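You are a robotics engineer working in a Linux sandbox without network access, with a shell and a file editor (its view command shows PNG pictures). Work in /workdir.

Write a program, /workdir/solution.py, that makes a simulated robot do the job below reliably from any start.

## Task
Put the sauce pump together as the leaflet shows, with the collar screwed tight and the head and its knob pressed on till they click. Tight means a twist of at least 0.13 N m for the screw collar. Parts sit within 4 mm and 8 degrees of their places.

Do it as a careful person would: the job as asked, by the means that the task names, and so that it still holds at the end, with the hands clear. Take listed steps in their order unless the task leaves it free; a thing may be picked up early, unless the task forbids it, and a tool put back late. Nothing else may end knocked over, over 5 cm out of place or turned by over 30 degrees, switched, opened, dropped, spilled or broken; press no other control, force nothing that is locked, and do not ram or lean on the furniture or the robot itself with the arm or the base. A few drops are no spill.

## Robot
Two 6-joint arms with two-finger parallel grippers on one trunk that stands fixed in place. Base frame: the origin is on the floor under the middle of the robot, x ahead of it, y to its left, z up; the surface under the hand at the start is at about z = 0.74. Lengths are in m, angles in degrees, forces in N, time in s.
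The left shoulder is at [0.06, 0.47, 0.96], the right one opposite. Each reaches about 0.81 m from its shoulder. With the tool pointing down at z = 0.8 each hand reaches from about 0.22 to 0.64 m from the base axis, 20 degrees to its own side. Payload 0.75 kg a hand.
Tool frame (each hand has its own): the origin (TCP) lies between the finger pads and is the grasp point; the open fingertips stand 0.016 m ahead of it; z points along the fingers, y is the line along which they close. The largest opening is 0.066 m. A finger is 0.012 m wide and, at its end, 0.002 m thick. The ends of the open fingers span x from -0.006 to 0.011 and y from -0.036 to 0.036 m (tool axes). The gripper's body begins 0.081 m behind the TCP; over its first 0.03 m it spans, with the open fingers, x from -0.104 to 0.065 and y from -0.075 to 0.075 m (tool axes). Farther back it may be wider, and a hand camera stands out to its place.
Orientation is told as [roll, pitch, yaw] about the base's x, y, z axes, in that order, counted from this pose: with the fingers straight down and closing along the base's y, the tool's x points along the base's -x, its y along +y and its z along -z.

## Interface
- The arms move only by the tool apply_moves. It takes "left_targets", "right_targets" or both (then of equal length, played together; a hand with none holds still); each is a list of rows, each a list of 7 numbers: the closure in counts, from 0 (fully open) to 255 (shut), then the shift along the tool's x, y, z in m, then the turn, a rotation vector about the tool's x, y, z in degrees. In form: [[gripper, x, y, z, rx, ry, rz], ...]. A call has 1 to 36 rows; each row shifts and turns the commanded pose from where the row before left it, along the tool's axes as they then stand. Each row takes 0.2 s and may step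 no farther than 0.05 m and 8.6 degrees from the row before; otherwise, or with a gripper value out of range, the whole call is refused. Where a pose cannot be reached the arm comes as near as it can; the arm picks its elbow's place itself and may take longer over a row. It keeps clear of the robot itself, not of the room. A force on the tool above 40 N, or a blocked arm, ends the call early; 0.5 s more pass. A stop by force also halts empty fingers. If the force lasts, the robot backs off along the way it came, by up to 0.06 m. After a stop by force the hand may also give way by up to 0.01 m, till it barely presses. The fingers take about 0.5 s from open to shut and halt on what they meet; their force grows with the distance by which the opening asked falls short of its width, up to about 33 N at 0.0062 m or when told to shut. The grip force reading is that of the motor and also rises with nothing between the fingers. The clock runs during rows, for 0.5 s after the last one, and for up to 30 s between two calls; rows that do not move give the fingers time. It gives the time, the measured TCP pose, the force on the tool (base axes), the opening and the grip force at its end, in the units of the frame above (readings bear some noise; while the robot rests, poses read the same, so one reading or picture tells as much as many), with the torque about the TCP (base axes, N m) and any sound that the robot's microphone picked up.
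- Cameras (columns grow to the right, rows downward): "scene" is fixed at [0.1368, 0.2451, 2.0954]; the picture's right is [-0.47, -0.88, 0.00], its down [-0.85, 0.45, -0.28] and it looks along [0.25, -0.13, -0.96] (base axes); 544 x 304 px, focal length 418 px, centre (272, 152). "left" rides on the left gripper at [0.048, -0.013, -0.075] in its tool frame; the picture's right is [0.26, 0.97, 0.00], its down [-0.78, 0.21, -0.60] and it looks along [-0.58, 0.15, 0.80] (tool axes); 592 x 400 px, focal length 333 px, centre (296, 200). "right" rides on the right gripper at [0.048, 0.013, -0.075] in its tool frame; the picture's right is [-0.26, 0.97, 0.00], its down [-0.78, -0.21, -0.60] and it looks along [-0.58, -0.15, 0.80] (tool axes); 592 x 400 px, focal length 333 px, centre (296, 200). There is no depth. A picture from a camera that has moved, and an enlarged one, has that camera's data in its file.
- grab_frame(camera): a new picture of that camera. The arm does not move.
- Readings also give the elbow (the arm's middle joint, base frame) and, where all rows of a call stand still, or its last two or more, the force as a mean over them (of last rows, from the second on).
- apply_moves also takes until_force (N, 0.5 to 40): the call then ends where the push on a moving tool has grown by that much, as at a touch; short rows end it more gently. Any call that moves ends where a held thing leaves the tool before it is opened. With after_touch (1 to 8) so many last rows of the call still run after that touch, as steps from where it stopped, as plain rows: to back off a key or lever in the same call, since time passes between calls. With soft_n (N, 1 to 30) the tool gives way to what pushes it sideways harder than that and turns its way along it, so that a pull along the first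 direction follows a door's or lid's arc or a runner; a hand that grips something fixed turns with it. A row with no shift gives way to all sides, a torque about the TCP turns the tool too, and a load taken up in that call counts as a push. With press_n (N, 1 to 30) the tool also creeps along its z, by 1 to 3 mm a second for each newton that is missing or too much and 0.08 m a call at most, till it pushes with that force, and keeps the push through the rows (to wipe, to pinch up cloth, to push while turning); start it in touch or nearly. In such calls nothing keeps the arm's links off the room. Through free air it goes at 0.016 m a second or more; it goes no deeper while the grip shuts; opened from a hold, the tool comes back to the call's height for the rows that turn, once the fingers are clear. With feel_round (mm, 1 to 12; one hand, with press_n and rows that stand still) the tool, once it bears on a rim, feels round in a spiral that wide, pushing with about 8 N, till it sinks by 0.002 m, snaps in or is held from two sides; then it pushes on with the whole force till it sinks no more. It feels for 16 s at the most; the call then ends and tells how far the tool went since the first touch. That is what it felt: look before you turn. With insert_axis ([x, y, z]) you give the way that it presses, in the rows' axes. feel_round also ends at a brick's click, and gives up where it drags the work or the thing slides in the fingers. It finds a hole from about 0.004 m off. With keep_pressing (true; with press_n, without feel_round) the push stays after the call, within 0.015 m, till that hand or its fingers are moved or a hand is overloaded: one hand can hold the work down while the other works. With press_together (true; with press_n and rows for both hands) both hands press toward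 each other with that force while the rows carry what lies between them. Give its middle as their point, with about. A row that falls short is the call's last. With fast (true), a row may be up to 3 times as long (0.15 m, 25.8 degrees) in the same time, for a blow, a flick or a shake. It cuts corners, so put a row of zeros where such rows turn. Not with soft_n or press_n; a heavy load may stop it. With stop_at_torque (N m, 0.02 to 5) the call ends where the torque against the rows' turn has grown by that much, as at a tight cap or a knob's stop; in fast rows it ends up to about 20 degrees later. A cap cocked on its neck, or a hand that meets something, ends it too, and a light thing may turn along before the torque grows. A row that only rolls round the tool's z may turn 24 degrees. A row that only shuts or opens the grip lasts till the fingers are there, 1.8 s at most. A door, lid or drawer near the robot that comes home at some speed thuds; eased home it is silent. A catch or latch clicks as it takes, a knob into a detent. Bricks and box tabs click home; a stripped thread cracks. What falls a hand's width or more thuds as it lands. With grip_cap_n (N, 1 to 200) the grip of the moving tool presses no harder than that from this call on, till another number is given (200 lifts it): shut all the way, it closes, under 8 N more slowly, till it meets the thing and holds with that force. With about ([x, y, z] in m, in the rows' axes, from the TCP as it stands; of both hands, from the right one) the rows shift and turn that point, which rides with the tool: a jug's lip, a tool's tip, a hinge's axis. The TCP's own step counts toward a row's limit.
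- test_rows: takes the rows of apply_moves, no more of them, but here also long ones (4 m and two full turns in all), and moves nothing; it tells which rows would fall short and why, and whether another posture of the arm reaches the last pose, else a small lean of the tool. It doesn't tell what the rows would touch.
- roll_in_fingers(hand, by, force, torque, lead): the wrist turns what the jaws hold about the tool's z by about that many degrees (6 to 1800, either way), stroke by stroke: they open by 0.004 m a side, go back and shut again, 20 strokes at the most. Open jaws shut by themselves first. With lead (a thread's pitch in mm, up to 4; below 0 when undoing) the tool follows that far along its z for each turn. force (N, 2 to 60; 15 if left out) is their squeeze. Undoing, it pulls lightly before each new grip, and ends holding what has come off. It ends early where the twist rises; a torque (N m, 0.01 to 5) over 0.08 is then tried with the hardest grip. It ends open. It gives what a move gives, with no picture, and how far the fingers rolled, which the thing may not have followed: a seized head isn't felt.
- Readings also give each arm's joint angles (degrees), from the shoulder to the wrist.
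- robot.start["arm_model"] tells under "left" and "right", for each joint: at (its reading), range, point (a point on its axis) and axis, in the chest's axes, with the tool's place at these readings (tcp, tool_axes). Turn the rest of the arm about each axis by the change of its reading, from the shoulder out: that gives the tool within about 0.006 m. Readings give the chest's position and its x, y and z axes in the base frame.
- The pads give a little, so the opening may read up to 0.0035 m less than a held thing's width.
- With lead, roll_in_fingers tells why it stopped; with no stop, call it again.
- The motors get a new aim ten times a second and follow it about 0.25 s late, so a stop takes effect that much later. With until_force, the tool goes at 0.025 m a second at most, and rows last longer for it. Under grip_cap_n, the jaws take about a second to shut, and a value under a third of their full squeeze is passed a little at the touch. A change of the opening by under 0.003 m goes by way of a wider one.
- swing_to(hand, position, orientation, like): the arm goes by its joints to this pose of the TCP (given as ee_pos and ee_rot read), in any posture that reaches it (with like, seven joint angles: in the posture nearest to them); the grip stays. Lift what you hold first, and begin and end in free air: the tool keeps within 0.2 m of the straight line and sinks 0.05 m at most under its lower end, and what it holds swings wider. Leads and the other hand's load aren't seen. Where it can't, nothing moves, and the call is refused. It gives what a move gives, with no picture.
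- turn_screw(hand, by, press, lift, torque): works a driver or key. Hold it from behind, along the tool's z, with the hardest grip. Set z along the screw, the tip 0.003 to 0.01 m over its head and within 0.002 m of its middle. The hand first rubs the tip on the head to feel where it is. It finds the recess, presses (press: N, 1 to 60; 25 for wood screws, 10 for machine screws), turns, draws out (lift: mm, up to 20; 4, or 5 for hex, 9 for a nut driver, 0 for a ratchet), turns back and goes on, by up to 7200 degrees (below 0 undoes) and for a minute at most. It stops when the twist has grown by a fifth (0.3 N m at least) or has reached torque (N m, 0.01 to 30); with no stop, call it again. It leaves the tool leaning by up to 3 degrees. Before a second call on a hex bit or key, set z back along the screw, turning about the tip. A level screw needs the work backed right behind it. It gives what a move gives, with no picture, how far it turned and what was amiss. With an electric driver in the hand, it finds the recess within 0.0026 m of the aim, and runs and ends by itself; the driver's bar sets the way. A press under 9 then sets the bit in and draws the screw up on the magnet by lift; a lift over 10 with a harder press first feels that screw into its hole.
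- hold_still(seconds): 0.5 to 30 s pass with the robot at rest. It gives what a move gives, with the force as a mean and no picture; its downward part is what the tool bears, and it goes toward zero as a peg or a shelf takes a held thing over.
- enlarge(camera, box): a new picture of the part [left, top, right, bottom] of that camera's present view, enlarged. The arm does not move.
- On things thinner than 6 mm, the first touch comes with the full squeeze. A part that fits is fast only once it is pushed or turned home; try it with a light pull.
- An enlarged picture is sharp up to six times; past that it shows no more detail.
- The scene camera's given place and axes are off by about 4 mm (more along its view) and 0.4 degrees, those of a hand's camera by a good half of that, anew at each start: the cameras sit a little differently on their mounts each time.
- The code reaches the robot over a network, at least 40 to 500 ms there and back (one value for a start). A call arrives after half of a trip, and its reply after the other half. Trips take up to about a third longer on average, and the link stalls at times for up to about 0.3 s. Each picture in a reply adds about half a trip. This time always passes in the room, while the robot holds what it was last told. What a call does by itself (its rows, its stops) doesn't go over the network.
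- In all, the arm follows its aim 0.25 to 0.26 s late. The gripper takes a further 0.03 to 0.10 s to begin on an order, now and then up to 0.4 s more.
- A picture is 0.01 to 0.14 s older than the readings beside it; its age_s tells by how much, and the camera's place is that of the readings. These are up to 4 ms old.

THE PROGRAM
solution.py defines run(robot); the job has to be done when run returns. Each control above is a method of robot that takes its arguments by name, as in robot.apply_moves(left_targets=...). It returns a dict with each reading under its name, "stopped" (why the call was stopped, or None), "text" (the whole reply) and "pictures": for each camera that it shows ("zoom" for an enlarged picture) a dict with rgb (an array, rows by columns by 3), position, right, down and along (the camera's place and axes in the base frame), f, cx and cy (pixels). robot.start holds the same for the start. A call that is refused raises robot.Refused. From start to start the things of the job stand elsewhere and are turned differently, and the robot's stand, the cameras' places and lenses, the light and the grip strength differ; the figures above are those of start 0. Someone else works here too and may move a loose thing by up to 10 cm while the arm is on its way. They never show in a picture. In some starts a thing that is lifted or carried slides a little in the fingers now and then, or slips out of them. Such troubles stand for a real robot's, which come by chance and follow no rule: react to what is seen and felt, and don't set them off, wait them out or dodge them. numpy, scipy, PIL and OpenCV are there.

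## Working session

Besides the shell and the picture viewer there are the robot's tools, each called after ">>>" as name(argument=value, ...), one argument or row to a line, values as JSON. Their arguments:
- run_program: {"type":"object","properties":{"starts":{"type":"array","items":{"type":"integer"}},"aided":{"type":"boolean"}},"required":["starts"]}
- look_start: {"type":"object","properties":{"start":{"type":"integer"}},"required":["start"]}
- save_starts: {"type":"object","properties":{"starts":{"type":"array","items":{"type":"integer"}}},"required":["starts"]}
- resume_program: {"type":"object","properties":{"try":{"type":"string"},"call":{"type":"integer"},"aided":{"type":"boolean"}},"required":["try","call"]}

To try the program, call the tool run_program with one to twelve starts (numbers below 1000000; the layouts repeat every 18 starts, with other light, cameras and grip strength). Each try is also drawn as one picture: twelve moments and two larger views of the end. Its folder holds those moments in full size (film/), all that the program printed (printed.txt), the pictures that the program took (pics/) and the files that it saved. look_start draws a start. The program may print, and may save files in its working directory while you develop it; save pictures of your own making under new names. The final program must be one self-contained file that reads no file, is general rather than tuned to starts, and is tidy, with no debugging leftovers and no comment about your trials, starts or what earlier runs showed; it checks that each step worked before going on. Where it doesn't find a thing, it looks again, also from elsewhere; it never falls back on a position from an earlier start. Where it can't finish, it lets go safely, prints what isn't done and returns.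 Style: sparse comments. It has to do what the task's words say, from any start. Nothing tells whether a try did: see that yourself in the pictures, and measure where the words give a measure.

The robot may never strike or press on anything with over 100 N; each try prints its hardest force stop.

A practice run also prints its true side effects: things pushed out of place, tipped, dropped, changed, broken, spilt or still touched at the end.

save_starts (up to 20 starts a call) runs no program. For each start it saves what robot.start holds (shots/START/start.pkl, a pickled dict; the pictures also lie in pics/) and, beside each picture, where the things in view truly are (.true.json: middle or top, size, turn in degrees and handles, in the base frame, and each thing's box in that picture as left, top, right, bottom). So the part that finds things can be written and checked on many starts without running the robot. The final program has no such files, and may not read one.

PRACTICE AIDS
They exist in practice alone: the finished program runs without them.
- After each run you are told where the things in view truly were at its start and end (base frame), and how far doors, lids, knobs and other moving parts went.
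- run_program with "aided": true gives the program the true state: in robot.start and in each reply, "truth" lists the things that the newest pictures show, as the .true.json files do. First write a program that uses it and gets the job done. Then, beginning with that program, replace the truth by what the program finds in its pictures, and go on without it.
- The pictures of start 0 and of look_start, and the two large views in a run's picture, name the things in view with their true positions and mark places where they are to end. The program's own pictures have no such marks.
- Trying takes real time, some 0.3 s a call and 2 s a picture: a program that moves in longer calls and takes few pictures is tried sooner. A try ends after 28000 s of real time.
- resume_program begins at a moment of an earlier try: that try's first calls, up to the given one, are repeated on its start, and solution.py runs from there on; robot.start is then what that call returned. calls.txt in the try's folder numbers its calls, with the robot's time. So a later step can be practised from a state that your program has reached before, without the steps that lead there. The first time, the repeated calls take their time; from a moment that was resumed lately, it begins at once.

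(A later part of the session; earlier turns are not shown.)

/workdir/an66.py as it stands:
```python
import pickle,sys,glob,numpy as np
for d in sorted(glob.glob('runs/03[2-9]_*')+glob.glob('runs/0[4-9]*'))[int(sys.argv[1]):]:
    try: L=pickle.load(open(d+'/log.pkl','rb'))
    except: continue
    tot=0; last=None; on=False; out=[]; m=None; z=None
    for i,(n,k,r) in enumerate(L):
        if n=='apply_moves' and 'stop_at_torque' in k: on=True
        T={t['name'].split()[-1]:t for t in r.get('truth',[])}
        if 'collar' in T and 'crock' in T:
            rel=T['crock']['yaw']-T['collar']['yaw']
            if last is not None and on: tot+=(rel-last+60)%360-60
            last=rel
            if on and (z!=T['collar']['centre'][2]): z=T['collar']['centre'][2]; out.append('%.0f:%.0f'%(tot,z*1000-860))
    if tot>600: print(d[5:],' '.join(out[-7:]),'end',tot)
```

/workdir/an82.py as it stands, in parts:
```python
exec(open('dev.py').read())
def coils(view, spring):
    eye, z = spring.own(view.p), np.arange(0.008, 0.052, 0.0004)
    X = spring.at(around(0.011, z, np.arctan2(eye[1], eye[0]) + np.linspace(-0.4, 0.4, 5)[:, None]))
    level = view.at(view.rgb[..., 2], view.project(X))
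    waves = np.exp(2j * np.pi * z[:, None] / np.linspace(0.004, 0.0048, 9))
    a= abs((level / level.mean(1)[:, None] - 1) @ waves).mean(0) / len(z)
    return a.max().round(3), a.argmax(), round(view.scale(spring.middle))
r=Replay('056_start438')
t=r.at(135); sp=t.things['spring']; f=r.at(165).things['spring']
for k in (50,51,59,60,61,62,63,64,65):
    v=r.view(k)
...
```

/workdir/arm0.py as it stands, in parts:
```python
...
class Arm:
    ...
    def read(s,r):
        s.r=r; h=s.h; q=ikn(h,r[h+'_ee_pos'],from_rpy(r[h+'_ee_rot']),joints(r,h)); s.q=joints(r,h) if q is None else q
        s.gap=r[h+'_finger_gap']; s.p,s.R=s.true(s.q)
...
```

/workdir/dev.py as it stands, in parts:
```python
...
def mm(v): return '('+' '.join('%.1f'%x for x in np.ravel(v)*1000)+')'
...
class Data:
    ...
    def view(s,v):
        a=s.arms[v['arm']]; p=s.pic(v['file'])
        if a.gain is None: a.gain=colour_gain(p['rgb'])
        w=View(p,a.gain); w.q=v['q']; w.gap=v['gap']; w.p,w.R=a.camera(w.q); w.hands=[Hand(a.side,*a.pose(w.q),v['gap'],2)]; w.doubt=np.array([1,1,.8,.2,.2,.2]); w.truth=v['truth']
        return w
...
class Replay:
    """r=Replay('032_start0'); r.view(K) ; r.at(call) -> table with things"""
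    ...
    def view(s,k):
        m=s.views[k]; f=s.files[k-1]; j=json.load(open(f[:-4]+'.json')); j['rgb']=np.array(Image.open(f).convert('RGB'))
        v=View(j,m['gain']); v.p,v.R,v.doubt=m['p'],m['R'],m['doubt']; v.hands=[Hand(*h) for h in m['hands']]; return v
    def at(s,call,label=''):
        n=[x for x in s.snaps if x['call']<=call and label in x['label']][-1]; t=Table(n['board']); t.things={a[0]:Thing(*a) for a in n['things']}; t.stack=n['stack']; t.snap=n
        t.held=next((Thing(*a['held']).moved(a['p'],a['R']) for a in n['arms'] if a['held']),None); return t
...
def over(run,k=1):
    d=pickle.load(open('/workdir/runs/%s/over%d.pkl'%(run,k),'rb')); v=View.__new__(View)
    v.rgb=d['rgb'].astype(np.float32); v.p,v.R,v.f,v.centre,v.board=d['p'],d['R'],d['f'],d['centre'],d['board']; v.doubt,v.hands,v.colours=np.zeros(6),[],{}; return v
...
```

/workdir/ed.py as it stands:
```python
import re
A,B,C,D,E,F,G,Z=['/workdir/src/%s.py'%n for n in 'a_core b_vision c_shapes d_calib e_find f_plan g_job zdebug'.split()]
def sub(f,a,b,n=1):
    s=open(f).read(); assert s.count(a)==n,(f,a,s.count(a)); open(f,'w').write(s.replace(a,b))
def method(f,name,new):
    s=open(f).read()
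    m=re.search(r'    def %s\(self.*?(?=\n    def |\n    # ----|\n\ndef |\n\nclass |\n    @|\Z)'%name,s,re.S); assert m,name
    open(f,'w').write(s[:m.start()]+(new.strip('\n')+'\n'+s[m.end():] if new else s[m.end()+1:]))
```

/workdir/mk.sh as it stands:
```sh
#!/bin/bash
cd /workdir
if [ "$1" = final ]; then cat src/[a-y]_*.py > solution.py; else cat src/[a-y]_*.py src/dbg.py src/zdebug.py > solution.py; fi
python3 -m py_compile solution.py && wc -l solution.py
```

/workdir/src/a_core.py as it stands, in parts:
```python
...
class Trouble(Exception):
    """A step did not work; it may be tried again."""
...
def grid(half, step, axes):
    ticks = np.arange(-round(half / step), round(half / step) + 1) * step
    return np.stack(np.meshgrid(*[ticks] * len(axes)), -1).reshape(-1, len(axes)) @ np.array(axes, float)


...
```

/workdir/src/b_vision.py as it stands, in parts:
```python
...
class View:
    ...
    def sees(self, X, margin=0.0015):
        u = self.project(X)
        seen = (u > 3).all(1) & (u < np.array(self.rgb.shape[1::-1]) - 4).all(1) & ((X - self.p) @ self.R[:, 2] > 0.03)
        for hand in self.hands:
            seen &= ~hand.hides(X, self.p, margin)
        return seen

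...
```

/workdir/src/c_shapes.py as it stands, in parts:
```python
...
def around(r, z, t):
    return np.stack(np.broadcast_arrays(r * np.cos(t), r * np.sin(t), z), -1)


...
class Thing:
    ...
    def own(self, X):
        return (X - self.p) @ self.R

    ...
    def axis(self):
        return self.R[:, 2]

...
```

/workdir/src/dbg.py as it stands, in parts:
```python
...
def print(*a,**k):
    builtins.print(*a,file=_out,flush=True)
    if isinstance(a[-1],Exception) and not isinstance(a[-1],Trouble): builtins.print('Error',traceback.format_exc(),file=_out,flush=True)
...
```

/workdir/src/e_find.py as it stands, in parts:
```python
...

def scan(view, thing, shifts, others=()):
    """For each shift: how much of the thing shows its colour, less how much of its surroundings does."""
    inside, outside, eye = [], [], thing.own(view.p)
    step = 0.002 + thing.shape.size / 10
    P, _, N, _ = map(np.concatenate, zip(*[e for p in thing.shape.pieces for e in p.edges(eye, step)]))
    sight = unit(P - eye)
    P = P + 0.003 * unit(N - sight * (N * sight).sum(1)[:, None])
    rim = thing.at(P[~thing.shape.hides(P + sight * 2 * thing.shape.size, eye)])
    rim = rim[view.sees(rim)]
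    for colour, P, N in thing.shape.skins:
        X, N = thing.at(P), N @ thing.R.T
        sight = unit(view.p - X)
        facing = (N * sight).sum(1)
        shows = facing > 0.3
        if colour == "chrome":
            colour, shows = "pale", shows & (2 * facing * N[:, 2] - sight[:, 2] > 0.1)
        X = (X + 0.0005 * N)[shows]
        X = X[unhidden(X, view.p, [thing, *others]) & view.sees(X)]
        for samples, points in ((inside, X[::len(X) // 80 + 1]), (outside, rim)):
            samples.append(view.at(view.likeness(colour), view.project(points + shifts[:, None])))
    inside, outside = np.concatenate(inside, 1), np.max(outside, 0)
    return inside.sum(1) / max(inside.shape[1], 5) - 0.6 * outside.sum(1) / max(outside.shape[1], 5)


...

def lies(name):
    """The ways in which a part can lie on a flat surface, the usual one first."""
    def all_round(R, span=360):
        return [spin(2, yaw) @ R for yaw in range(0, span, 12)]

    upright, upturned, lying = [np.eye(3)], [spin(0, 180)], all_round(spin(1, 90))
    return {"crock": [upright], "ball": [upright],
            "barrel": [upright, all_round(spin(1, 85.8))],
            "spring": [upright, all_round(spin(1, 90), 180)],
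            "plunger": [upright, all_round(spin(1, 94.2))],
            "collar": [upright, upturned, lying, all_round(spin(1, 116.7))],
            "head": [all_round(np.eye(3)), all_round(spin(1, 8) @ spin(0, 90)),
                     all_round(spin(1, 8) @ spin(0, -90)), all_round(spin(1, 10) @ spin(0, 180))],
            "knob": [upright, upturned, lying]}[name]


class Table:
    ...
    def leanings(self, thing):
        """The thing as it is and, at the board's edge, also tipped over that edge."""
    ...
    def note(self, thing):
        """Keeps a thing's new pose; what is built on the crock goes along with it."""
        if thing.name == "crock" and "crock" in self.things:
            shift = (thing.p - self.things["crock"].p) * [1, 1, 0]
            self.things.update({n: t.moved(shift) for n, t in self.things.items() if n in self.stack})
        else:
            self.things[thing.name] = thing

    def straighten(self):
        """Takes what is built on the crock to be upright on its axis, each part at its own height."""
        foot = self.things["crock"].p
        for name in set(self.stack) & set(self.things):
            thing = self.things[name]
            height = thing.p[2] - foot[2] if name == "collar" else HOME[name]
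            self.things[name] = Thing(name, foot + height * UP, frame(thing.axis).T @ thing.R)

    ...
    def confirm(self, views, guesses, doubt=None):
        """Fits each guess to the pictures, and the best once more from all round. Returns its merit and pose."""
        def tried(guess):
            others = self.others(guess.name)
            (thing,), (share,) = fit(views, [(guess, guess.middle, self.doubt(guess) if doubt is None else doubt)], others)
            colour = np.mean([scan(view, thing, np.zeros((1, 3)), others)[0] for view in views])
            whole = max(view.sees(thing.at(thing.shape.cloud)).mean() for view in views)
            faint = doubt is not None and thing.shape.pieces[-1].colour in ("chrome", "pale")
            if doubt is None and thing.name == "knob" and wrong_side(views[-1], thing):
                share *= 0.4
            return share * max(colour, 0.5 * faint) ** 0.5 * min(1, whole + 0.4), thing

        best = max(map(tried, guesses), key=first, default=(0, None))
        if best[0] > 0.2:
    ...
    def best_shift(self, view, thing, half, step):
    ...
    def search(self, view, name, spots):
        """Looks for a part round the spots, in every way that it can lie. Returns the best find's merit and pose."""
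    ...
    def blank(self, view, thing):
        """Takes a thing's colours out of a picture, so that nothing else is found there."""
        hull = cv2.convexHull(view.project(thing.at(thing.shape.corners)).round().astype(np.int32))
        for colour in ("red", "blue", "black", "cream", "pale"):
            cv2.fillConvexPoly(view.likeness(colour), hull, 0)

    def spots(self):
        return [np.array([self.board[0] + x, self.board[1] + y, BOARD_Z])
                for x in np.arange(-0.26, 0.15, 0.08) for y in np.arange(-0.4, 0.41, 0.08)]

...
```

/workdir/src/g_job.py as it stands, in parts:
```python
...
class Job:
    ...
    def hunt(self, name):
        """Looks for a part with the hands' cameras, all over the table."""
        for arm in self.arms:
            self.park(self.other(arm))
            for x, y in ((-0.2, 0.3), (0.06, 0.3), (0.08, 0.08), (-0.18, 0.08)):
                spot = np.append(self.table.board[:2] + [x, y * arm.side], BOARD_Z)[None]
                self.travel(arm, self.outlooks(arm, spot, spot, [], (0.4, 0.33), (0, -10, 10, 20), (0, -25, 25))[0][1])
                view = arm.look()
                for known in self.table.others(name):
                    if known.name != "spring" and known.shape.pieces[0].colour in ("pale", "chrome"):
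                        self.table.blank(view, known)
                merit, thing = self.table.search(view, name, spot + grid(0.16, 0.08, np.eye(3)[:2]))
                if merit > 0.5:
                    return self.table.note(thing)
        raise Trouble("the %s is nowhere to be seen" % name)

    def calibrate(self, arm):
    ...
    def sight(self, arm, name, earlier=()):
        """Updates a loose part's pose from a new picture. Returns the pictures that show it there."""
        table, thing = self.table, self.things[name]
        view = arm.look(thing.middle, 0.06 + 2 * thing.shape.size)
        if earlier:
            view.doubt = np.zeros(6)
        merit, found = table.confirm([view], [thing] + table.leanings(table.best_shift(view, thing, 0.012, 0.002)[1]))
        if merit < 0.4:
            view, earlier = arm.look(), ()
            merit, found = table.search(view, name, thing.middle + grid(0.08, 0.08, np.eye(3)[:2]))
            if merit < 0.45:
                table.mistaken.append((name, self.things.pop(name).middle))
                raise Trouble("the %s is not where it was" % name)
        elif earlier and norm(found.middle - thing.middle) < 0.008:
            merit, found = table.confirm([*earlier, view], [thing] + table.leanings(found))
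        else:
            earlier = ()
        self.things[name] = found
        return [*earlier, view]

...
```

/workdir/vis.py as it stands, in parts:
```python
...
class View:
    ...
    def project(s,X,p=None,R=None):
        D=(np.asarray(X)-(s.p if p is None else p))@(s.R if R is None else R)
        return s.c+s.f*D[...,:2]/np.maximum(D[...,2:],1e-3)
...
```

```bash
cd /workdir && cat src/f_plan.py && cat src/zdebug.py | head -130
```

```text
# ---------------------------------------------------------------- planning

# Height at which a part is gripped, how far ahead of the TCP that lies, and its width there.
GRIPS = {"barrel": (0.1065, 0.010, 0.0316), "ball": (0.008, 0.0115, 0.016), "spring": (0.052, 0.008, 0.022),
         "plunger": (0.085, 0.008, 0.012), "collar": (0.019, 0.004, 0.058), "head": (0.018, 0.005, 0.03),
         "knob": (0.012, 0.0105, 0.04), "crock": (0.1, 0.006, 0.048)}
# What a part goes into or onto, and its height over the crock's foot when it is let go.
SEATS = {"barrel": ("crock", 0.016), "ball": ("barrel", 0.131), "spring": ("barrel", 0.097),
         "plunger": ("barrel", 0.091), "collar": ("plunger", 0.1), "head": ("plunger", 0.171), "knob": ("head", 0.198)}
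# Height over the crock's foot at which it comes to rest.
HOME = {"crock": 0, "barrel": 0.016, "ball": 0.022, "spring": 0.028, "plunger": 0.088, "collar": 0.099, "head": 0.172,
        "knob": 0.198}
# Squat parts right themselves when they are let go at a lean.
SQUAT = ("collar", "head", "knob")
HOVER = 0.022
NO_WAY = (np.inf, None, None)


def posture_cost(q):
    if not allowed(q):
        return np.inf
    margin = np.minimum(q - JOINT_LOW, JOINT_HIGH - q) / [15, 15, 28, 20, 26, 20]
    return (q[3] / 90) ** 2 + (q[5] / 120) ** 2 + 4 * (np.maximum(1 - margin, 0) ** 2).sum()


def open_gap(name):
    return min(GRIPS[name][2] + 0.02, OPENING)


def feasible(ways):
    return sorted((way for way in ways if way[0][0] < np.inf), key=lambda way: way[0][0])


def holds(name, upright):
    """Ways to have the part in the fingers, as its pose in the tool's frame."""
    height, ahead, _ = GRIPS[name]
    azimuths = (-48, -32, -16, 0, 16, 32, 48, 156, 168, 180, 192, 204) if name == "head" else (0,)
    tilts = [10, 20, 27, 32, 37, 42, 47, 52, 58, 65]
    if upright:
        ways = product([height], tilts, azimuths, [0])
    else:
        ways = [*product([height], [*tilts, *range(72, 170 if name in SQUAT else 91, 6)], azimuths, (0, 180))]
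        if name == "head":
            ways += product([0.007], (82, 90, 98), (-105, -90, -75, 75, 90, 105), (0, 180))
        elif name not in SQUAT:
            ways += product(SHAPES[name].height * np.array([0.3, 0.55]), range(54, 135, 9), [0], (0, 180))
    return [Thing(name, ahead * UP - height * R[2], R.T)
            for height, tilt, azimuth, roll in ways for R in [tilted(azimuth, tilt) @ spin(2, roll)]]


def pinch(held):
    """The point on a held part's axis that lies between the pads."""
    return held.own(GRIPS[held.name][1] * UP) * UP


def alike(thing):
    """The poses that can't be told from this one."""
    if thing.name == "head":
        return [thing]
    return [Thing(thing.name, thing.p, thing.R @ spin(2, yaw)) for yaw in range(0, 360, 10)]


class Room:
    """What a hand must keep clear of: things, hands, the table, the leaflet, the dish, the wall, the robot's stand."""

    def __init__(self, table, things, hands=()):
        self.table = table
        self.points = np.concatenate([t.at(t.shape.cloud) for t in things] + [hand.cloud() for hand in hands])

    def clearance(self, hand, held=None):
        X = hand.corners()
        X = X[(X - hand.p) @ hand.R[:, 2] < 0]
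        clear = hand.distance(self.points[norm(self.points - hand.p + 0.1 * hand.R[:, 2]) < 0.2])
        if held:
            load = held.moved(hand.p, hand.R)
            P, radius = load.own(self.points), norm(load.shape.corners[:, :2]).max()
            half = load.shape.height / 2
            clear = min(clear, np.maximum(norm(P[:, :2]) - radius, abs(P[:, 2] - half) - half).min())
            X = np.r_[X, load.at(load.shape.corners)]
        (x, y, z), board = X.T, self.table.board
        return min(clear, (z - self.table.height(X)).min(), (board[0] + 0.175 + 0.3 * (z - TABLE_Z) - x).min(),
                   (0.63 - y).min(), np.maximum(x - 0.188, z - 0.833).min(),
                   np.maximum(y - board[1] + 0.4, z - 0.78).min())

    def tool_for(self, thing, held, R):
        """Where the TCP goes for this hold, kept up off the table, and by how much it had to be raised."""
        point = pinch(held)
        p = thing.at(point) - R @ held.at(point)
        tips = p + np.array(box((-0.005, 0.005), np.array([-0.5, 0.5]) * open_gap(thing.name), (0.016,))) @ R.T
        raised = max((self.table.height(tips) + 0.0025 - tips[:, 2]).max(), 0)
        return p + raised * UP, raised

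    def handle(self, arm, held, poses, rise=0.05):
        """The best way to have the hand at one of the part's poses, with room to come and go: cost, pose, tool axes."""
        options = []
        for pose in poses:
            R = pose.R @ held.R.T
            if abs(R[2, 1]) < 0.5 and R[2, 2] < 0.1:
                p, raised = self.tool_for(pose, held, R)
                cost = posture_cost(arm.solve(p, R)) if raised < 0.005 else np.inf
                options.append((cost + 200 * raised + 20 * R[2, 1] ** 2, pose, p, R))
        best = NO_WAY
        for cost, pose, p, R in sorted(options, key=first):
            if cost >= best[0]:
                break
            stops = [p, p + rise * UP, p - 0.05 * R[:, 2] + 0.01 * UP]
            cost += sum(posture_cost(arm.solve(stop, R)) for stop in stops[1:]) / 4
            if cost < best[0]:
                clear = min(self.clearance(Hand(arm.side, stop, R, open_gap(pose.name))) for stop in stops)
                if clear > 0.003:
                    best = min(best, (cost + 4 * max(1 - clear / 0.022, 0) ** 2, pose, R), key=first)
        return best

    def cheapest(self, ways, poses):
        """Of these ways to hold a part, the best that also serves at one of the poses: cost, arm, hold, tool axes."""
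        best = NO_WAY
        for way, arm, held in ways:
            if way[0] < best[0]:
                best = min(best, (way[0] + self.handle(arm, held, poses)[0], arm, held, way[2]), key=first)
        return best


class Planner:
    """Chooses the arm and the hold for a part and, where one move won't do, a place to set it down in between."""

    def __init__(self, table, arms):
        self.table, self.arms = table, arms
        self.front, self.failed, self.reserved = 180, [], []

    def room(self, name, snug=False):
        """The surroundings of a part that is handled; snug leaves out what the fingers come close to at its seat."""
        near = {"barrel", "collar", "head"} & set(self.table.stack) if snug else ()
        return Room(self.table, [thing for thing in self.table.others(name) if thing.name not in near])

    def seat(self, name):
        return Thing(name, self.table.things["crock"].p + SEATS[name][1] * UP, spin(2, self.front))

    def seating(self, arm, held):
        seat, (base, height), room = self.seat(held.name), SEATS[held.name], self.room(held.name, True)
        rise = HOME[base] + SHAPES[base].height + HOVER + 0.02 - height
        if pinch(held)[2] < GRIPS[held.name][0] - 0.015:
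            return NO_WAY
        if held.name != "head":
            return room.handle(arm, held, alike(seat), rise)
        turned = [(off, room.handle(arm, held, [seat.moved(0, spin(2, off), seat.p)], rise)) for off in range(-20, 21, 10)]
        return min([(cost + (off / 20) ** 2, pose, R) for off, (cost, pose, R) in turned], key=first)

    def waysides(self, name, lean=0):
        """Poses with that lean on free patches of the board, the patches that both arms reach well first."""
        points = Room(self.table, self.table.others(name) + self.reserved).points[::3, :2]
        spots = [spot for spot in self.table.bare if norm(points - spot[:2]).min() > 0.055]
        spots.sort(key=lambda spot: max(norm(spot - shoulder(side)) for side in (1, -1)))
        chosen, shape = [], SHAPES[name]
        for spot in spots:
            if all(norm(spot - other) > (0.09 if lean else 0.05) for other in chosen):
                chosen.append(spot)
        turns = [spin(2, yaw) @ spin(0, side) for yaw in range(0, 360 if lean or name == "head" else 1, 30)
                 for side in ({lean, -lean} if name == "head" else {lean})]
        poses = [self.table.set_down(Thing(name, spot - R @ shape.middle, R)) for spot in chosen[:5 if lean else 12] for R in turns]
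        return [pose for pose in poses for X in [pose.at(shape.corners[::11])]
                if norm(points[:, None] - X[:, :2]).min() > 0.025 and self.table.beyond(X).max() < 0.005]

    def wayside(self, arm):
        """The best pose, as nearly upright as may be, in which to set down what the arm holds."""
        name, room = arm.held.name, self.room(arm.held.name)
        for lean in (0, 28, 90, 140) if name in SQUAT else (0, 90):
            cost, pose = min([(room.handle(arm, arm.held, alike(pose))[0], pose) for pose in self.waysides(name, lean)],
                             key=first, default=NO_WAY[:2])
            if cost < np.inf:
                return pose
        raise Trouble("the %s can't be set down as it is held" % name)

    def picks(self, thing):
        """The ways to grip a thing where it is."""
        room = self.room(thing.name)
        return feasible((room.handle(arm, held, alike(thing)), arm, held)
                        for arm in self.arms for held in holds(thing.name, thing.axis[2] > 0.7))

    def stopovers(self, name, lean):
        """Poses to set a part down in, each with the cost of going on from there, the cheapest first."""
        room = self.room(name)
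        ends = feasible((self.seating(arm, held), arm, held) for arm in self.arms for held in holds(name, lean < 45))
        return sorted([(min(room.cheapest(ends, alike(self.table.settled(pose)))[0], 30) + 2 + lean / 10, pose)
                       for pose in self.waysides(name, lean)], key=first)

    def plan(self, thing, favourite, favour):
        """Returns the arm, the hold, the tool's axes for the grip, and the pose to set it down in (None: its seat)."""
        def penalty(arm, R):
            return favour * (arm is not favourite) + sum(3 if norm(rotvec(R @ S.T)) < 0.2 else 0.7
                                                         for name, by, S in self.failed if name == thing.name and by is arm)

        room = self.room(thing.name)
        picks = [((cost + penalty(arm, R), pose, R), arm, held) for (cost, pose, R), arm, held in self.picks(thing)]
        cost, *choice = min([(way[0] + self.seating(arm, held)[0], arm, held, way[2], None)
                             for way, arm, held in picks], key=first, default=NO_WAY)
        for lean in (0,) if thing.axis[2] > 0.7 else (0, 28, 90) if thing.name in SQUAT else (0, 90):
            for onward, pose in self.stopovers(thing.name, lean) if picks and cost > 6 + lean / 10 else ():
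                if onward >= cost:
                    break
                there, *way = room.cheapest(picks, alike(pose))
                if onward + there < cost:
                    cost, choice = onward + there, [*way, pose]
        if cost == np.inf:
            raise Trouble("no way to grip the %s" % thing.name)
        return choice

    def lugging(self, name, goal):
        """The best way to draw the crock to the goal by that part, without turning it: cost, arm, tool axes."""
        crock, picks = self.table.things["crock"], self.picks(self.table.things[name])
        self.table.note(crock.moved(goal - crock.p))
        room = self.room(name)
        self.table.note(crock)
        return min([(cost + room.handle(arm, held, [pose.moved(goal - crock.p)])[0], arm, R)
                    for (cost, pose, R), arm, held in picks], key=first, default=NO_WAY)

    def berth(self, thing):
        """Where to stand the crock to get at a part behind it, or None if that is not needed or of no help."""
        def effort():
            return min([way[0] for way, _, _ in self.picks(thing)], default=np.inf)

        crock, best = self.table.things["crock"], (effort() - 3, None)
        if best[0] > 6:
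            points = Room(self.table, [t for t in self.table.things.values() if t.name not in self.table.stack]).points
            near = min(norm((points - crock.p)[:, :2]).min(), 0.07)
            for far, way in product((0.05, 0.075, 0.1), np.radians(range(0, 360, 45))):
                path = np.linspace(crock.p, crock.p + around(far, 0, way), 4)[1:]
                if self.table.beyond(path).max() < -0.062 and norm((points[:, None] - path)[..., :2]).min() > max(near, 0.055):
                    self.table.note(crock.moved(path[-1] - crock.p))
                    best = min(best, (effort() + 20 * far, path[-1]), key=first)
            self.table.note(crock)
        return best[1]


import traceback
VIEWS,SNAPS={},[]
STOP=False; STRESS=set(); RNG=np.random.default_rng(); CAP=1300
def flat(t): return t and (t.name,t.p,t.R)
def say(job,*a):
    print('[%d p%d]'%(len(job.robot.log),job.robot.pics),*a,flush=True)
    SNAPS.append(dict(call=len(job.robot.log),pics=job.robot.pics,label=a[0],things=[flat(t) for t in job.things.values()],stack=list(job.table.stack),board=job.table.board,front=job.planner.front,
        arms=[dict(p=k.p,R=k.R,q=k.q,gap=k.gap,held=flat(k.held),errors=k.errors,mount_p=k.mount_p) for k in job.arms],truth=dict(job.robot.truth)))
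import types
def slim(n):
    for i,(v,g,a) in list(VIEWS.items()):
        if i<n and isinstance(v,View): VIEWS[i]=(types.SimpleNamespace(p=v.p,R=v.R,f=v.f,centre=v.centre,doubt=v.doubt,hands=v.hands),g,a)
_look=Arm.look
def look(s,*a):
    v=_look(s,*a); VIEWS[s.robot.pics]=(v,s.gain,s.name); slim(s.robot.pics-12); return v
Arm.look=look
def keep():
    pickle.dump(({i:dict(p=v.p,R=v.R,f=v.f,centre=v.centre,doubt=v.doubt,gain=g,arm=n,hands=[(1 if h.axes[:,1]@h.R[:,1]>0 else -1,h.p,h.R,h.gap,h.pieces) for h in v.hands]) for i,(v,g,n) in VIEWS.items()},SNAPS),open('state.pkl','wb'))
def tru(job,thing):
    t=job.robot.truth.get(thing.name)
    if t is None: return 'no truth'
    c=thing.middle+thing.R[:,0]*.033*(thing.name=='head')
    return 'err%s tilt %.0f/%.0f'%(mm(c-t['centre']),angle(thing.axis,UP),t['tilt'])+(' yaw %.0f/%.0f'%(heading(thing.R[:,0]),wrap(t['yaw']-90)) if thing.name=='head' else '')
def rel(job,a,b):
    T=job.robot.truth
    if a not in T or b not in T: return '?'
    def c(n):
        t=T[n]; s=np.radians(t['yaw']-90); return np.array(t['centre'])-.033*(n=='head')*np.array([np.cos(s),np.sin(s),0])
    return mm(c(a)-c(b))+' t%.0f'%T[a]['tilt']
_lt=label_turn
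def label_turn(a,b):
    t=_lt(a,b); Job.ms+='[%.1f]'%t; return t
import sys
FR={}
def spied(cls,name):
    fn=getattr(cls,name)
    def once(frame,event,arg):
        if event=='call' and frame.f_code is fn.__code__: FR[name]=frame; sys.setprofile(None)
    def w(*a,**k):
        sys.setprofile(once); return fn(*a,**k)
    setattr(cls,name,w)
def L(name,var,d=0): return FR[name].f_locals.get(var,d) if name in FR else d
for _n in 'measure travel calibrate sight find_crock find_in_hand install inside seated find_collar find_front spout_error'.split(): spied(Job,_n)
spied(Planner,'plan')
Plain=Job
class Job(Plain):
    def steps(s):
        return Plain.steps(s)[:1 if STOP else None]
    def hunt(s,name):
        try: Plain.hunt(s,name)
        finally: say(s,'HUNT',name,name in s.things and tru(s,s.things[name]))
    def overview(s):
        v=Plain.overview(s); s.nover=getattr(s,'nover',0)+1
        if s.nover<3: pickle.dump(dict(rgb=v.rgb.astype(np.float16),p=v.p,R=v.R,f=v.f,centre=v.centre,board=s.table.board),open('over%d.pkl'%s.nover,'wb'))
        return v
    def survey(s):
        Plain.survey(s); say(s,'survey',' '.join(n[:3]+(mm(t.middle+t.R[:,0]*.033*(n=='head')-s.robot.truth[n]['centre'])+('T%.0f/%.0f'%(angle(t.axis,UP),s.robot.truth[n]['tilt']))*bool(max(angle(t.axis,UP),s.robot.truth[n]['tilt']*(n!='ball'))>9) if n in s.robot.truth else mm(t.middle)) for n,t in s.things.items()))
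    def calibrate(s,arm):
        v=Plain.calibrate(s,arm); say(s,'cal',arm.name,np.round(L('calibrate','misses'),2),np.round(arm.errors[:6],1)); return v
    def travel(s,arm,q):
        Plain.travel(s,arm,q)
        if L('travel','best')[0]>.008: say(s,'  LACK %.0f'%(L('travel','best')[0]*1000))
    def sight(s,arm,name,earlier=()):
        v=Plain.sight(s,arm,name,earlier); say(s,' sight',name,arm.name,len(v),'%.2f'%L('sight','merit'),tru(s,s.things[name])); return v
    def grasp(s,arm,thing,p,R):
        Plain.grasp(s,arm,thing,p,R); say(s,' grasp',thing.name,'tilt %.0f cost %.1f gap %.1f'%(angle(arm.held.axis,-UP),L('plan','cost'),arm.gap*1000),np.round(arm.q))
    def find_in_hand(s,arm,views):
        b=arm.held; Plain.find_in_hand(s,arm,views); say(s,'  in hand',np.round([L('find_in_hand','kept')[0],L('find_in_hand','slid')[0]],2),mm(arm.held.middle-b.middle),'%.1f'%arm.held.turn_from(b))
    def measure(s,arm,views):
        Plain.measure(s,arm,views); n=arm.held.name; on=SEATS[n][0]
        say(s,' measure','tip',mm(arm.carried().p-s.things[on].top),'mid',mm(arm.carried().middle-s.things[on].middle),'t%.1f'%angle(arm.carried().axis,UP),'true',rel(s,n,on),'off',mm(s.things[on].top-s.things['crock'].p-(HOME[on]+SHAPES[on].height)*UP),'raw',[mm(t.top-L('measure','crock').p-(HOME[on]+SHAPES[on].height)*UP) for t in L('measure','built') if t.name==on],rel(s,on,'crock'))
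    def enter(s,arm):
        top=s.things[SEATS[arm.held.name][0]].top; a=arm.carried().p-top; r=Plain.enter(s,arm); say(s,' enter',r,mm(a),mm(arm.carried().p-top),arm.sounds); return r
    def lower(s,arm,R):
        try: Plain.lower(s,arm,R)
        finally: say(s,' lowered',arm.held.name,mm(arm.carried().p-s.planner.seat(arm.held.name).p),arm.reply[arm.name+'_wrist_force'],arm.sounds,'sep %.0f'%angle(L('install','pair')[0][2],L('install','pair')[1][2]))
    def inside(s,name):
        r=Plain.inside(s,name); say(s,'CHECK',name,r,'%.2f'%(L('inside','merit') or L('inside','ring')/L('inside','lip',1)),'true',rel(s,name,'crock')); return r
    def seated(s,name):
        r=None
        try: r=Plain.seated(s,name); return r
        finally: say(s,'CHECK',name,r,np.round(L('seated','merit'),2),'high %.1f'%((L('seated','thing').p[2]-L('seated','seat').p[2])*1000 if L('seated','thing') else 0),'true',rel(s,name,'crock'),'crock %.2f'%L('find_crock','share'),tru(s,s.things['crock']))
    ms=''
    def twist(s,arm,*a,**k):
        r=Plain.twist(s,arm,*a,**k); Job.ms+=' %.2f'%r+'!'*arm.adrift; return r
    def find_collar(s,arm):
        s.stroked(arm); r=Plain.find_collar(s,arm); Job.ms='%.2f high %.1f m'%(L('find_collar','merit'),r[1]*1000); return r
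    def screw(s):
        try: Plain.screw(s)
        finally: s.stroked(None)
    def set_down(s,arm,goal):
        Plain.set_down(s,arm,goal); say(s,' set down',goal.name,goal.p,'lean %.0f'%angle(goal.axis,UP))
    def move_crock(s,goal):
        try: Plain.move_crock(s,goal)
        finally: say(s,' moved crock',goal,s.things['crock'].p,tru(s,s.things['crock']),s.robot.truth.get('crock',{}).get('yaw'))
    def install(s,arm):
        n=arm.held.name
        if n in STRESS:
            STRESS.remove(n); follow=arm.follow
            def dropping(path,force=None):
                del arm.follow
                k=max(int(len(path)*RNG.uniform(.35,.8)),1); follow(path[:k]); arm.grip=0; follow(path[k:k+3] or path[-1:]); say(s,'DROP',n,arm.p); arm.fingers(0,4); raise Trouble('dropped')
            arm.follow=dropping
        Plain.install(s,arm)
    def widest_turn(s):
        r=Plain.widest_turn(s); say(s,' turn',r[0].name,np.round(r[1:])); return r
    def stroked(s,arm):
        T=s.robot.truth
        if Job.ms: say(s,' stroke',Job.ms,*([T['crock']['centre'][:2],T['crock']['yaw'],wrap(T['collar']['yaw']-T['crock']['yaw'])] if 'collar' in T else [])); Job.ms=''
    def find_front(s):
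        try: Plain.find_front(s)
        finally: say(s,' front',s.planner.front,np.round(L('find_front','ends')),s.robot.truth.get('crock',{}).get('yaw'),s.robot.truth.get('collar',{}).get('yaw'),tru(s,s.things['crock']))
    def spout_error(s):
        e=Plain.spout_error(s); say(s,' spout %.1f %.2f'%(e,L('spout_error','merit')),tru(s,s.things['head'])); return e
plain_run=run
def run(robot):
    robot=Logged(robot); t0=_time.time(); c0=_time.process_time()
    try: plain_run(robot)
    except Exception: print(traceback.format_exc())
    finally:
        robot.save(); keep(); print('END calls',len(robot.log),'pics',robot.pics,'real %.0f cpu %.0f'%(_time.time()-t0,_time.process_time()-c0),'MB',__import__('resource').getrusage(0).ru_maxrss//1024)
```

```bash
cd /workdir && cat > e90.py <<'E'
from ed import *
sub(E,'''def lies(name):''','''def coils(view, spring):
    """How plainly the spring's turns show along its side, from 0 to 1."""
    eye, z = spring.own(view.p), np.arange(0.008, 0.052, 0.0004)
    X = spring.at(around(0.011, z, np.arctan2(eye[1], eye[0]) + np.linspace(-0.4, 0.4, 5)[:, None]))
    level = view.at(view.rgb[..., 2], view.project(X)) + 1
    waves = np.exp(2j * np.pi * z[:, None] / np.linspace(0.004, 0.0045, 6)) / len(z)
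    return min(40 * abs((level / level.mean(1)[:, None] - 1) @ waves).mean(0).max(), 1)


def lies(name):''',1)
sub(E,'''                share *= 0.4
''','''                share *= 0.4
            if doubt is None and thing.name == "spring" and abs(thing.axis[2]) < 0.6:
                colour = min(colour + 0.5, 0.9) * max(coils(view, thing) for view in views)
''',1)
sub(E,'''    def straighten(self):''','''    def forget(self, name):
        """Drops a find that has proved useless, so that the next search prefers other places."""
        self.mistaken.append((name, self.things.pop(name).middle))

    def straighten(self):''',1)
sub(G,'''                table.mistaken.append((name, self.things.pop(name).middle))
''','''                table.forget(name)
''',1)
sub(G,'''                    return self.table.note(thing)
''','''                    return self.table.note(thing)
        self.table.mistaken = []
''',1)
sub(F,'''        if cost == np.inf:
            raise Trouble("no way to grip''','''        if cost == np.inf:
            self.table.forget(thing.name)
            raise Trouble("no way to grip''',1)
E
python3 e90.py && ./mk.sh && cat > an83.py <<'E'
exec(open('dev.py').read())
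r=Replay('056_start438')
t=r.at(135); sp=t.things['spring']; f=r.at(165).things['spring']
for k in (50,51,62,65):
    v=r.view(k)
    for n,s in (('true',sp),('false',f)):
        if v.sees(s.at(s.shape.cloud)).mean()>.4:
            m,g=t.confirm([v],[s]+t.leanings(t.best_shift(v,s,.012,.002)[1])); print(k,n,'%.2f'%m,coils(v,g))
            if k>50: m,g=t.search(v,'spring',s.middle+grid(.08,.08,np.eye(3)[:2])); print('  search %.2f'%m,mm(g.middle),g.axis)
v=over('056_start438',2)
for n in t.things:
    if n!='spring': t.blank(v,t.things[n])
m,g=t.search(v,'spring',t.spots()); print('over search %.2f'%m,mm(g.middle),g.axis)
E
python3 an83.py; cat runs/056_start438/*.txt | grep -i -A12 "truly" | head -0; grep -n "def pick" -A4 src/g_job.py
```

```text
2257 solution.py
50 true 0.54 1
51 true 0.53 1
  search 0.50 (335.8 106.6 752.8) [-0.9995 -0.0284 -0.0169]
62 true 0.60 1
  search 0.31 (336.9 93.1 751.8) [0.9992 0.0085 0.0393]
62 false 0.08 0.05461086723888438
  search 0.40 (647.8 -71.3 761.5) [-0.6808  0.7232  0.116 ]
65 false 0.38 0.6784686731859988
  search 0.35 (728.2 -69.1 751.7) [-0.0033  1.      0.0028]
over search 0.65 (338.1 101.7 750.8) [0.9904 0.0143 0.1377]
198:    def pick(self, name):
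199-        """Takes the part up. Returns the arm and the pose to set it down in, or None if it can go to its seat."""
200-        if name not in self.things:
201-            self.hunt(name)
202-        looker, views = None, ()
```

```bash
cd /workdir && cat > e91.py <<'E'
from ed import *
sub(E,'''    waves = np.exp(2j * np.pi * z[:, None] / np.linspace(0.004, 0.0045, 6)) / len(z)
    return min(40 * abs((level / level.mean(1)[:, None] - 1) @ waves).mean(0).max(), 1)
''','''    waves = np.exp(2j * np.pi * z[:, None] / np.linspace(0.004, 0.007, 31)) / len(z)
    ripple = abs((level / level.mean(1)[:, None] - 1) @ waves).mean(0)
    return np.clip(45 * (ripple[:6].max() - ripple[12:].mean()), 0, 1)
''',1)
sub(E,'''        if colour == "chrome":
''','''        if colour == "chrome" or lying_spring(thing):
''',1)
sub(E,'''doubt is None and thing.name == "spring" and abs(thing.axis[2]) < 0.6:''','''doubt is None and lying_spring(thing):''',1)
sub(E,'''def scan(view''','''def lying_spring(thing):
    return thing.name == "spring" and abs(thing.axis[2]) < 0.6


def scan(view''',1)
E
python3 e91.py && ./mk.sh && python3 an83.py
```

```text
2262 solution.py
50 true 0.61 1.0
51 true 0.62 1.0
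  search 0.52 (335.4 106.8 753.4) [0.9997 0.0238 0.0015]
62 true 0.62 1.0
  search 0.54 (336.3 102.5 750.4) [0.9996 0.0205 0.0171]
62 false 0.00 0.0
  search 0.32 (712.9 53.8 751.3) [ 0.0673  0.997  -0.0381]
65 false 0.00 0.0
  search 0.24 (734.9 -38.5 769.9) [-0.0007  0.0002  1.    ]
over search 0.67 (338.1 101.7 750.8) [0.9903 0.015  0.1383]
```

```bash
cd /workdir && sed -i "s/^STOP=False; STRESS=set(); RNG=np.random.default_rng(); CAP=1300/STOP=False; RNG=np.random.default_rng(); STRESS={'spring',str(RNG.choice(['barrel','plunger','collar','head','knob']))}; CAP=1300/" src/zdebug.py && grep -n "^STOP" src/zdebug.py && ./mk.sh
```

```text
5:STOP=False; RNG=np.random.default_rng(); STRESS={'spring',str(RNG.choice(['barrel','plunger','collar','head','knob']))}; CAP=1300
2262 solution.py
```

>>> run_program(
  starts=[438,500,501,502],
  aided=true,
)

```text
start 438: the program ran to its end; ended at 1153 s after 544 calls; force stops 0; side effects: none; picture: runs/057_start438/film.png
truly, at the start (base frame, m): pump barrel middle [0.469, 0.342, 0.806], turned -139.0 degrees; valve ball middle [0.48, 0.156, 0.758], turned 95.0 degrees; pump spring middle [0.361, 0.052, 0.77], turned -143.0 degrees; pump plunger middle [0.535, 0.25, 0.8], turned -90.0 degrees; screw collar middle [0.479, -0.313, 0.771], turned 22.0 degrees; pump head middle [0.343, -0.059, 0.761], turned -116.0 degrees; push knob middle [0.556, -0.113, 0.76], turned 78.0 degrees; sauce crock middle [0.505, 0.01, 0.804], turned -90.0 degrees; green prep board middle [0.535, 0.01, 0.749], turned -90.0 degrees
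truly, at the end (base frame, m): pump plunger middle [0.504, 0.007, 0.888], turned -90.0 degrees; screw collar middle [0.503, 0.007, 0.862], turned 85.0 degrees; pump head middle [0.471, 0.008, 0.94], turned -93.0 degrees; push knob middle [0.504, 0.006, 0.958], turned 63.0 degrees; yellow drumette middle [0.47, -0.499, 0.759], turned -2.0 degrees; brown drumette middle [0.47, -0.438, 0.758], turned -176.0 degrees; oblong dish middle [0.47, -0.5, 0.746], turned 180.0 degrees; red drumette middle [0.47, -0.562, 0.758], turned 176.0 degrees; dip tub middle [0.51, -0.7, 0.756], turned -90.0 degrees

start 500: the program ran to its end; ended at 1042 s after 506 calls; force stops 0; side effects: none; picture: runs/057_start500/film.png
truly, at the start (base frame, m): pump barrel middle [0.358, 0.269, 0.796], turned -92.0 degrees; valve ball middle [0.345, -0.025, 0.748], turned -176.0 degrees; pump spring middle [0.504, 0.095, 0.78], turned 172.0 degrees; pump plunger middle [0.535, 0.25, 0.8], turned -90.0 degrees; screw collar middle [0.428, -0.302, 0.771], turned -146.0 degrees; pump head middle [0.471, -0.184, 0.768], turned -179.0 degrees; push knob middle [0.409, 0.048, 0.76], turned 178.0 degrees; sauce crock middle [0.505, 0.01, 0.804], turned -90.0 degrees; green prep board middle [0.535, 0.01, 0.749], turned -90.0 degrees
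truly, at the end (base frame, m): pump plunger middle [0.503, 0.007, 0.888], turned -156.0 degrees; screw collar middle [0.503, 0.007, 0.862], turned 118.0 degrees; pump head middle [0.47, 0.009, 0.939], turned -93.0 degrees; push knob middle [0.503, 0.007, 0.958], turned -156.0 degrees; yellow drumette middle [0.47, -0.499, 0.759], turned -2.0 degrees; brown drumette middle [0.47, -0.438, 0.758], turned -176.0 degrees; oblong dish middle [0.47, -0.5, 0.746], turned 180.0 degrees; red drumette middle [0.47, -0.562, 0.758], turned 176.0 degrees; dip tub middle [0.51, -0.7, 0.756], turned -90.0 degrees

start 501: the program ran to its end; ended at 1620 s after 728 calls; force stops 0; side effects: none; picture: runs/057_start501/film.png
truly, at the start (base frame, m): pump barrel middle [0.337, 0.149, 0.796], turned -31.0 degrees; valve ball middle [0.443, 0.146, 0.758], turned 30.0 degrees; pump spring middle [0.49, 0.162, 0.78], turned -105.0 degrees; pump plunger middle [0.535, 0.25, 0.8], turned -90.0 degrees; screw collar middle [0.565, -0.262, 0.771], turned 83.0 degrees; pump head middle [0.391, -0.24, 0.761], turned 76.0 degrees; push knob middle [0.479, -0.333, 0.76], turned -124.0 degrees; sauce crock middle [0.505, 0.01, 0.804], turned -90.0 degrees; green prep board middle [0.535, 0.01, 0.749], turned -90.0 degrees; brown drumette middle [0.47, -0.438, 0.758], turned -176.0 degrees; yellow drumette middle [0.47, -0.499, 0.759], turned -2.0 degrees; oblong dish middle [0.47, -0.5, 0.746], turned 180.0 degrees; red drumette middle [0.47, -0.562, 0.758], turned 176.0 degrees
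truly, at the end (base frame, m): pump plunger middle [0.508, 0.0, 0.888], turned -149.0 degrees; screw collar middle [0.509, -0.001, 0.862], turned 35.0 degrees; pump head middle [0.475, 0.001, 0.939], turned -93.0 degrees; push knob middle [0.508, -0.001, 0.958], turned 119.0 degrees; yellow drumette middle [0.47, -0.499, 0.759], turned -2.0 degrees; brown drumette middle [0.47, -0.438, 0.758], turned -176.0 degrees; oblong dish middle [0.47, -0.5, 0.746], turned 180.0 degrees; red drumette middle [0.47, -0.562, 0.758], turned 176.0 degrees

start 502: the program ran to its end; ended at 1024 s after 498 calls; force stops 0; side effects: none; picture: runs/057_start502/film.png
truly, at the start (base frame, m): pump barrel middle [0.493, 0.32, 0.806], turned -122.0 degrees; valve ball middle [0.388, 0.069, 0.758], turned -24.0 degrees; pump spring middle [0.476, 0.202, 0.78], turned -16.0 degrees; pump plunger middle [0.535, 0.25, 0.8], turned -90.0 degrees; screw collar middle [0.546, -0.158, 0.771], turned -14.0 degrees; pump head middle [0.403, -0.008, 0.768], turned -165.0 degrees; push knob middle [0.482, -0.246, 0.76], turned 86.0 degrees; sauce crock middle [0.505, 0.01, 0.804], turned -90.0 degrees; green prep board middle [0.535, 0.01, 0.749], turned -90.0 degrees
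truly, at the end (base frame, m): pump plunger middle [0.5, 0.006, 0.888], turned -84.0 degrees; screw collar middle [0.499, 0.006, 0.862], turned -66.0 degrees; pump head middle [0.467, 0.006, 0.94], turned -91.0 degrees; push knob middle [0.5, 0.006, 0.958], turned 37.0 degrees
```

```bash
cd /workdir; for s in 438 500 501 502; do echo == $s; grep -E "trouble|DROP|HUNT|not done|spout|front|END|set down" runs/057_start$s/dbg.txt | cut -c1-150; done; python3 an66.py -4
```

```text
== 438
[127 p42] DROP spring [0.4938 0.0125 0.9938]
trouble: dropped
[388 p113]  front 178.0 [147. 209.] -91.0 85.0 err(0.3 2.9 -0.4) tilt 0/0
trouble: the right arm stopped: stopped in row 7 (right hand): the held thing left the tool; the commanded pose is now the measured one
[422 p124] DROP head [ 0.4694 -0.0033  1.0837]
trouble: dropped
[452 p134]  set down head [ 0.4077 -0.0635  0.757 ] lean 28
[543 p157]  spout 1.5 0.57 err(-1.8 3.4 -0.3) tilt 0/1 yaw 177/177
END calls 544 pics 157 real 1603 cpu 153 MB 500
== 500
[52 p22] DROP barrel [0.4783 0.071  1.0436]
trouble: dropped
[142 p48] DROP spring [0.4981 0.0231 0.9849]
trouble: dropped
[405 p122]  front 176.5 [146. 208.] -93.0 118.0 err(-1.9 7.6 -0.0) tilt 0/0
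[491 p142]  spout -10.7 0.57 err(-0.1 7.7 -0.9) tilt 0/1 yaw -173/-173
[505 p144]  spout -0.9 0.57 err(-0.6 7.3 -0.1) tilt 1/1 yaw 177/177
END calls 506 pics 144 real 1477 cpu 112 MB 466
== 501
[128 p46] DROP spring [0.5205 0.0457 1.0023]
trouble: dropped
[175 p60]  set down spring [0.4428 0.2137 0.7613] lean 90
trouble: the crock did not come along
[217 p75]  set down spring [0.4278 0.1478 0.75  ] lean 0
[535 p160]  front 178.5 [148. 210.] -91.0 35.0 err(12.8 -2.0 -0.3) tilt 0/0
[612 p174] DROP knob [ 0.515 -0.022  1.02 ]
trouble: dropped
[651 p186]  set down knob [ 0.4329 -0.181   0.77  ] lean 90
[695 p197]  spout -4.8 0.55 err(15.9 -2.4 -1.5) tilt 0/1 yaw -177/-177
[712 p199]  spout -3.2 0.54 err(15.6 -2.6 -1.4) tilt 0/1 yaw -178/-178
[727 p201]  spout 1.0 0.53 err(15.6 -2.5 -0.7) tilt 1/1 yaw 177/177
END calls 728 pics 201 real 2256 cpu 206 MB 496
== 502
[123 p42] DROP spring [0.5062 0.0122 0.9817]
trouble: dropped
[231 p71] DROP collar [ 0.5311 -0.0529  0.9886]
trouble: dropped
[385 p119]  front 180.745 [150. 212.] -89.0 -66.0 err(3.1 -1.6 0.0) tilt 0/0
[408 p122]  set down head [ 0.4775 -0.1727  0.75  ] lean 0
[497 p142]  spout 1.4 0.62 err(-0.7 -1.8 -0.1) tilt 1/1 yaw 179/179
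END calls 498 pics 142 real 1450 cpu 111 MB 476
057_start438 272:8 361:7 451:6 542:5 631:4 653:3 745:2 end 754.0
057_start500 248:8 338:7 429:6 519:5 609:4 651:3 742:2 end 754.0
057_start501 254:8 343:7 432:6 524:5 615:4 655:3 743:2 end 753.0
057_start502 273:8 362:7 452:6 542:5 633:4 658:3 749:2 end 753.0
```

```bash
cd /workdir && grep -E "survey|moved crock|trouble" runs/057_start501/dbg.txt | cut -c1-170; sed -i "s/^STOP=False; RNG=np.random.default_rng(); STRESS=.*; CAP=1300/STOP=False; RNG=np.random.default_rng(); STRESS=set(); CAP=1300/" src/zdebug.py; cp -r src src_bak057; cat mk.sh chk.py; ./mk.sh final; python3 chk.py
```

```text
[11 p9] survey cro(12.7 -1.9 -0.3) kno(12.5 -1.2 0.1) bal(13.2 -2.1 -0.1) col(12.0 -1.5 -0.1) bar(13.3 -1.9 0.0) plu(13.6 -1.9 -0.1) hea(12.6 -1.0 2.1) spr(13.2 -2.0 0.0)
trouble: dropped
[140 p55] survey cro(13.3 -1.8 -0.3) kno(12.5 -1.2 0.1) col(12.0 -1.5 -0.1) plu(13.6 -1.9 -0.1) hea(12.6 -1.0 2.1) bar(13.4 -2.0 -0.4) spr(13.2 -2.4 0.2)T90/90
[156 p57]  moved crock [ 0.4653 -0.0448  0.7497] [ 0.4764 -0.0391  0.7497] err(12.4 -2.1 -0.3) tilt 0/0 -89.0
[189 p62]  moved crock [0.5183 0.0082 0.7497] [ 0.5107 -0.0063  0.7497] err(13.7 -2.3 -0.3) tilt 0/0 -87.0
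trouble: the crock did not come along
[199 p71] survey cro(13.7 -2.3 -0.3) kno(12.5 -1.2 0.1) col(12.0 -1.5 -0.1) plu(13.6 -1.9 -0.1) hea(12.6 -1.0 2.1) bar(12.7 -1.6 -0.4) spr(9.4 -9.6 19.0)T0/90
[233 p77]  moved crock [0.5183 0.0082 0.7497] [0.5199 0.0005 0.7497] err(12.9 -2.5 -0.3) tilt 0/0 -86.0
trouble: dropped
[624 p183] survey cro(11.6 -1.6 -0.3) bar(12.6 -1.6 -0.3) plu(11.8 -1.4 -0.3) col(11.8 -2.0 -0.3) hea(11.3 1.1 -0.9) kno(13.6 -0.0 -0.7)T178/180
#!/bin/bash
cd /workdir
if [ "$1" = final ]; then cat src/[a-y]_*.py > solution.py; else cat src/[a-y]_*.py src/dbg.py src/zdebug.py > solution.py; fi
python3 -m py_compile solution.py && wc -l solution.py
import ast,builtins,sys
t=ast.parse(open('solution.py').read())
names={n.id for n in ast.walk(t) if isinstance(n,ast.Name) and isinstance(n.ctx,ast.Store)}|{n.name for n in ast.walk(t) if isinstance(n,(ast.FunctionDef,ast.ClassDef))}|{a.arg for n in ast.walk(t) if isinstance(n,ast.arguments) for a in n.args+([n.vararg] if n.vararg else [])+([n.kwarg] if n.kwarg else [])}|{(a.asname or a.name) for n in ast.walk(t) if isinstance(n,(ast.Import,ast.ImportFrom)) for a in n.names}|set(dir(builtins))|{n.name for n in ast.walk(t) if isinstance(n,ast.ExceptHandler)}
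print('undefined',{n.id for n in ast.walk(t) if isinstance(n,ast.Name) and n.id not in names})
used={n.id for n in ast.walk(t) if isinstance(n,ast.Name) and isinstance(n.ctx,ast.Load)}|{n.attr for n in ast.walk(t) if isinstance(n,ast.Attribute) and isinstance(n.ctx,ast.Load)}
print('unused',{n.name for n in ast.walk(t) if isinstance(n,(ast.FunctionDef,ast.ClassDef)) and n.name not in used}|{n.attr for n in ast.walk(t) if isinstance(n,ast.Attribute) and isinstance(n.ctx,ast.Store) and n.attr not in used}|{n.id for n in ast.walk(t) if isinstance(n,ast.Name) and isinstance(n.ctx,ast.Store) and n.id not in used})
2112 solution.py
undefined set()
unused {'run', '_'}
```

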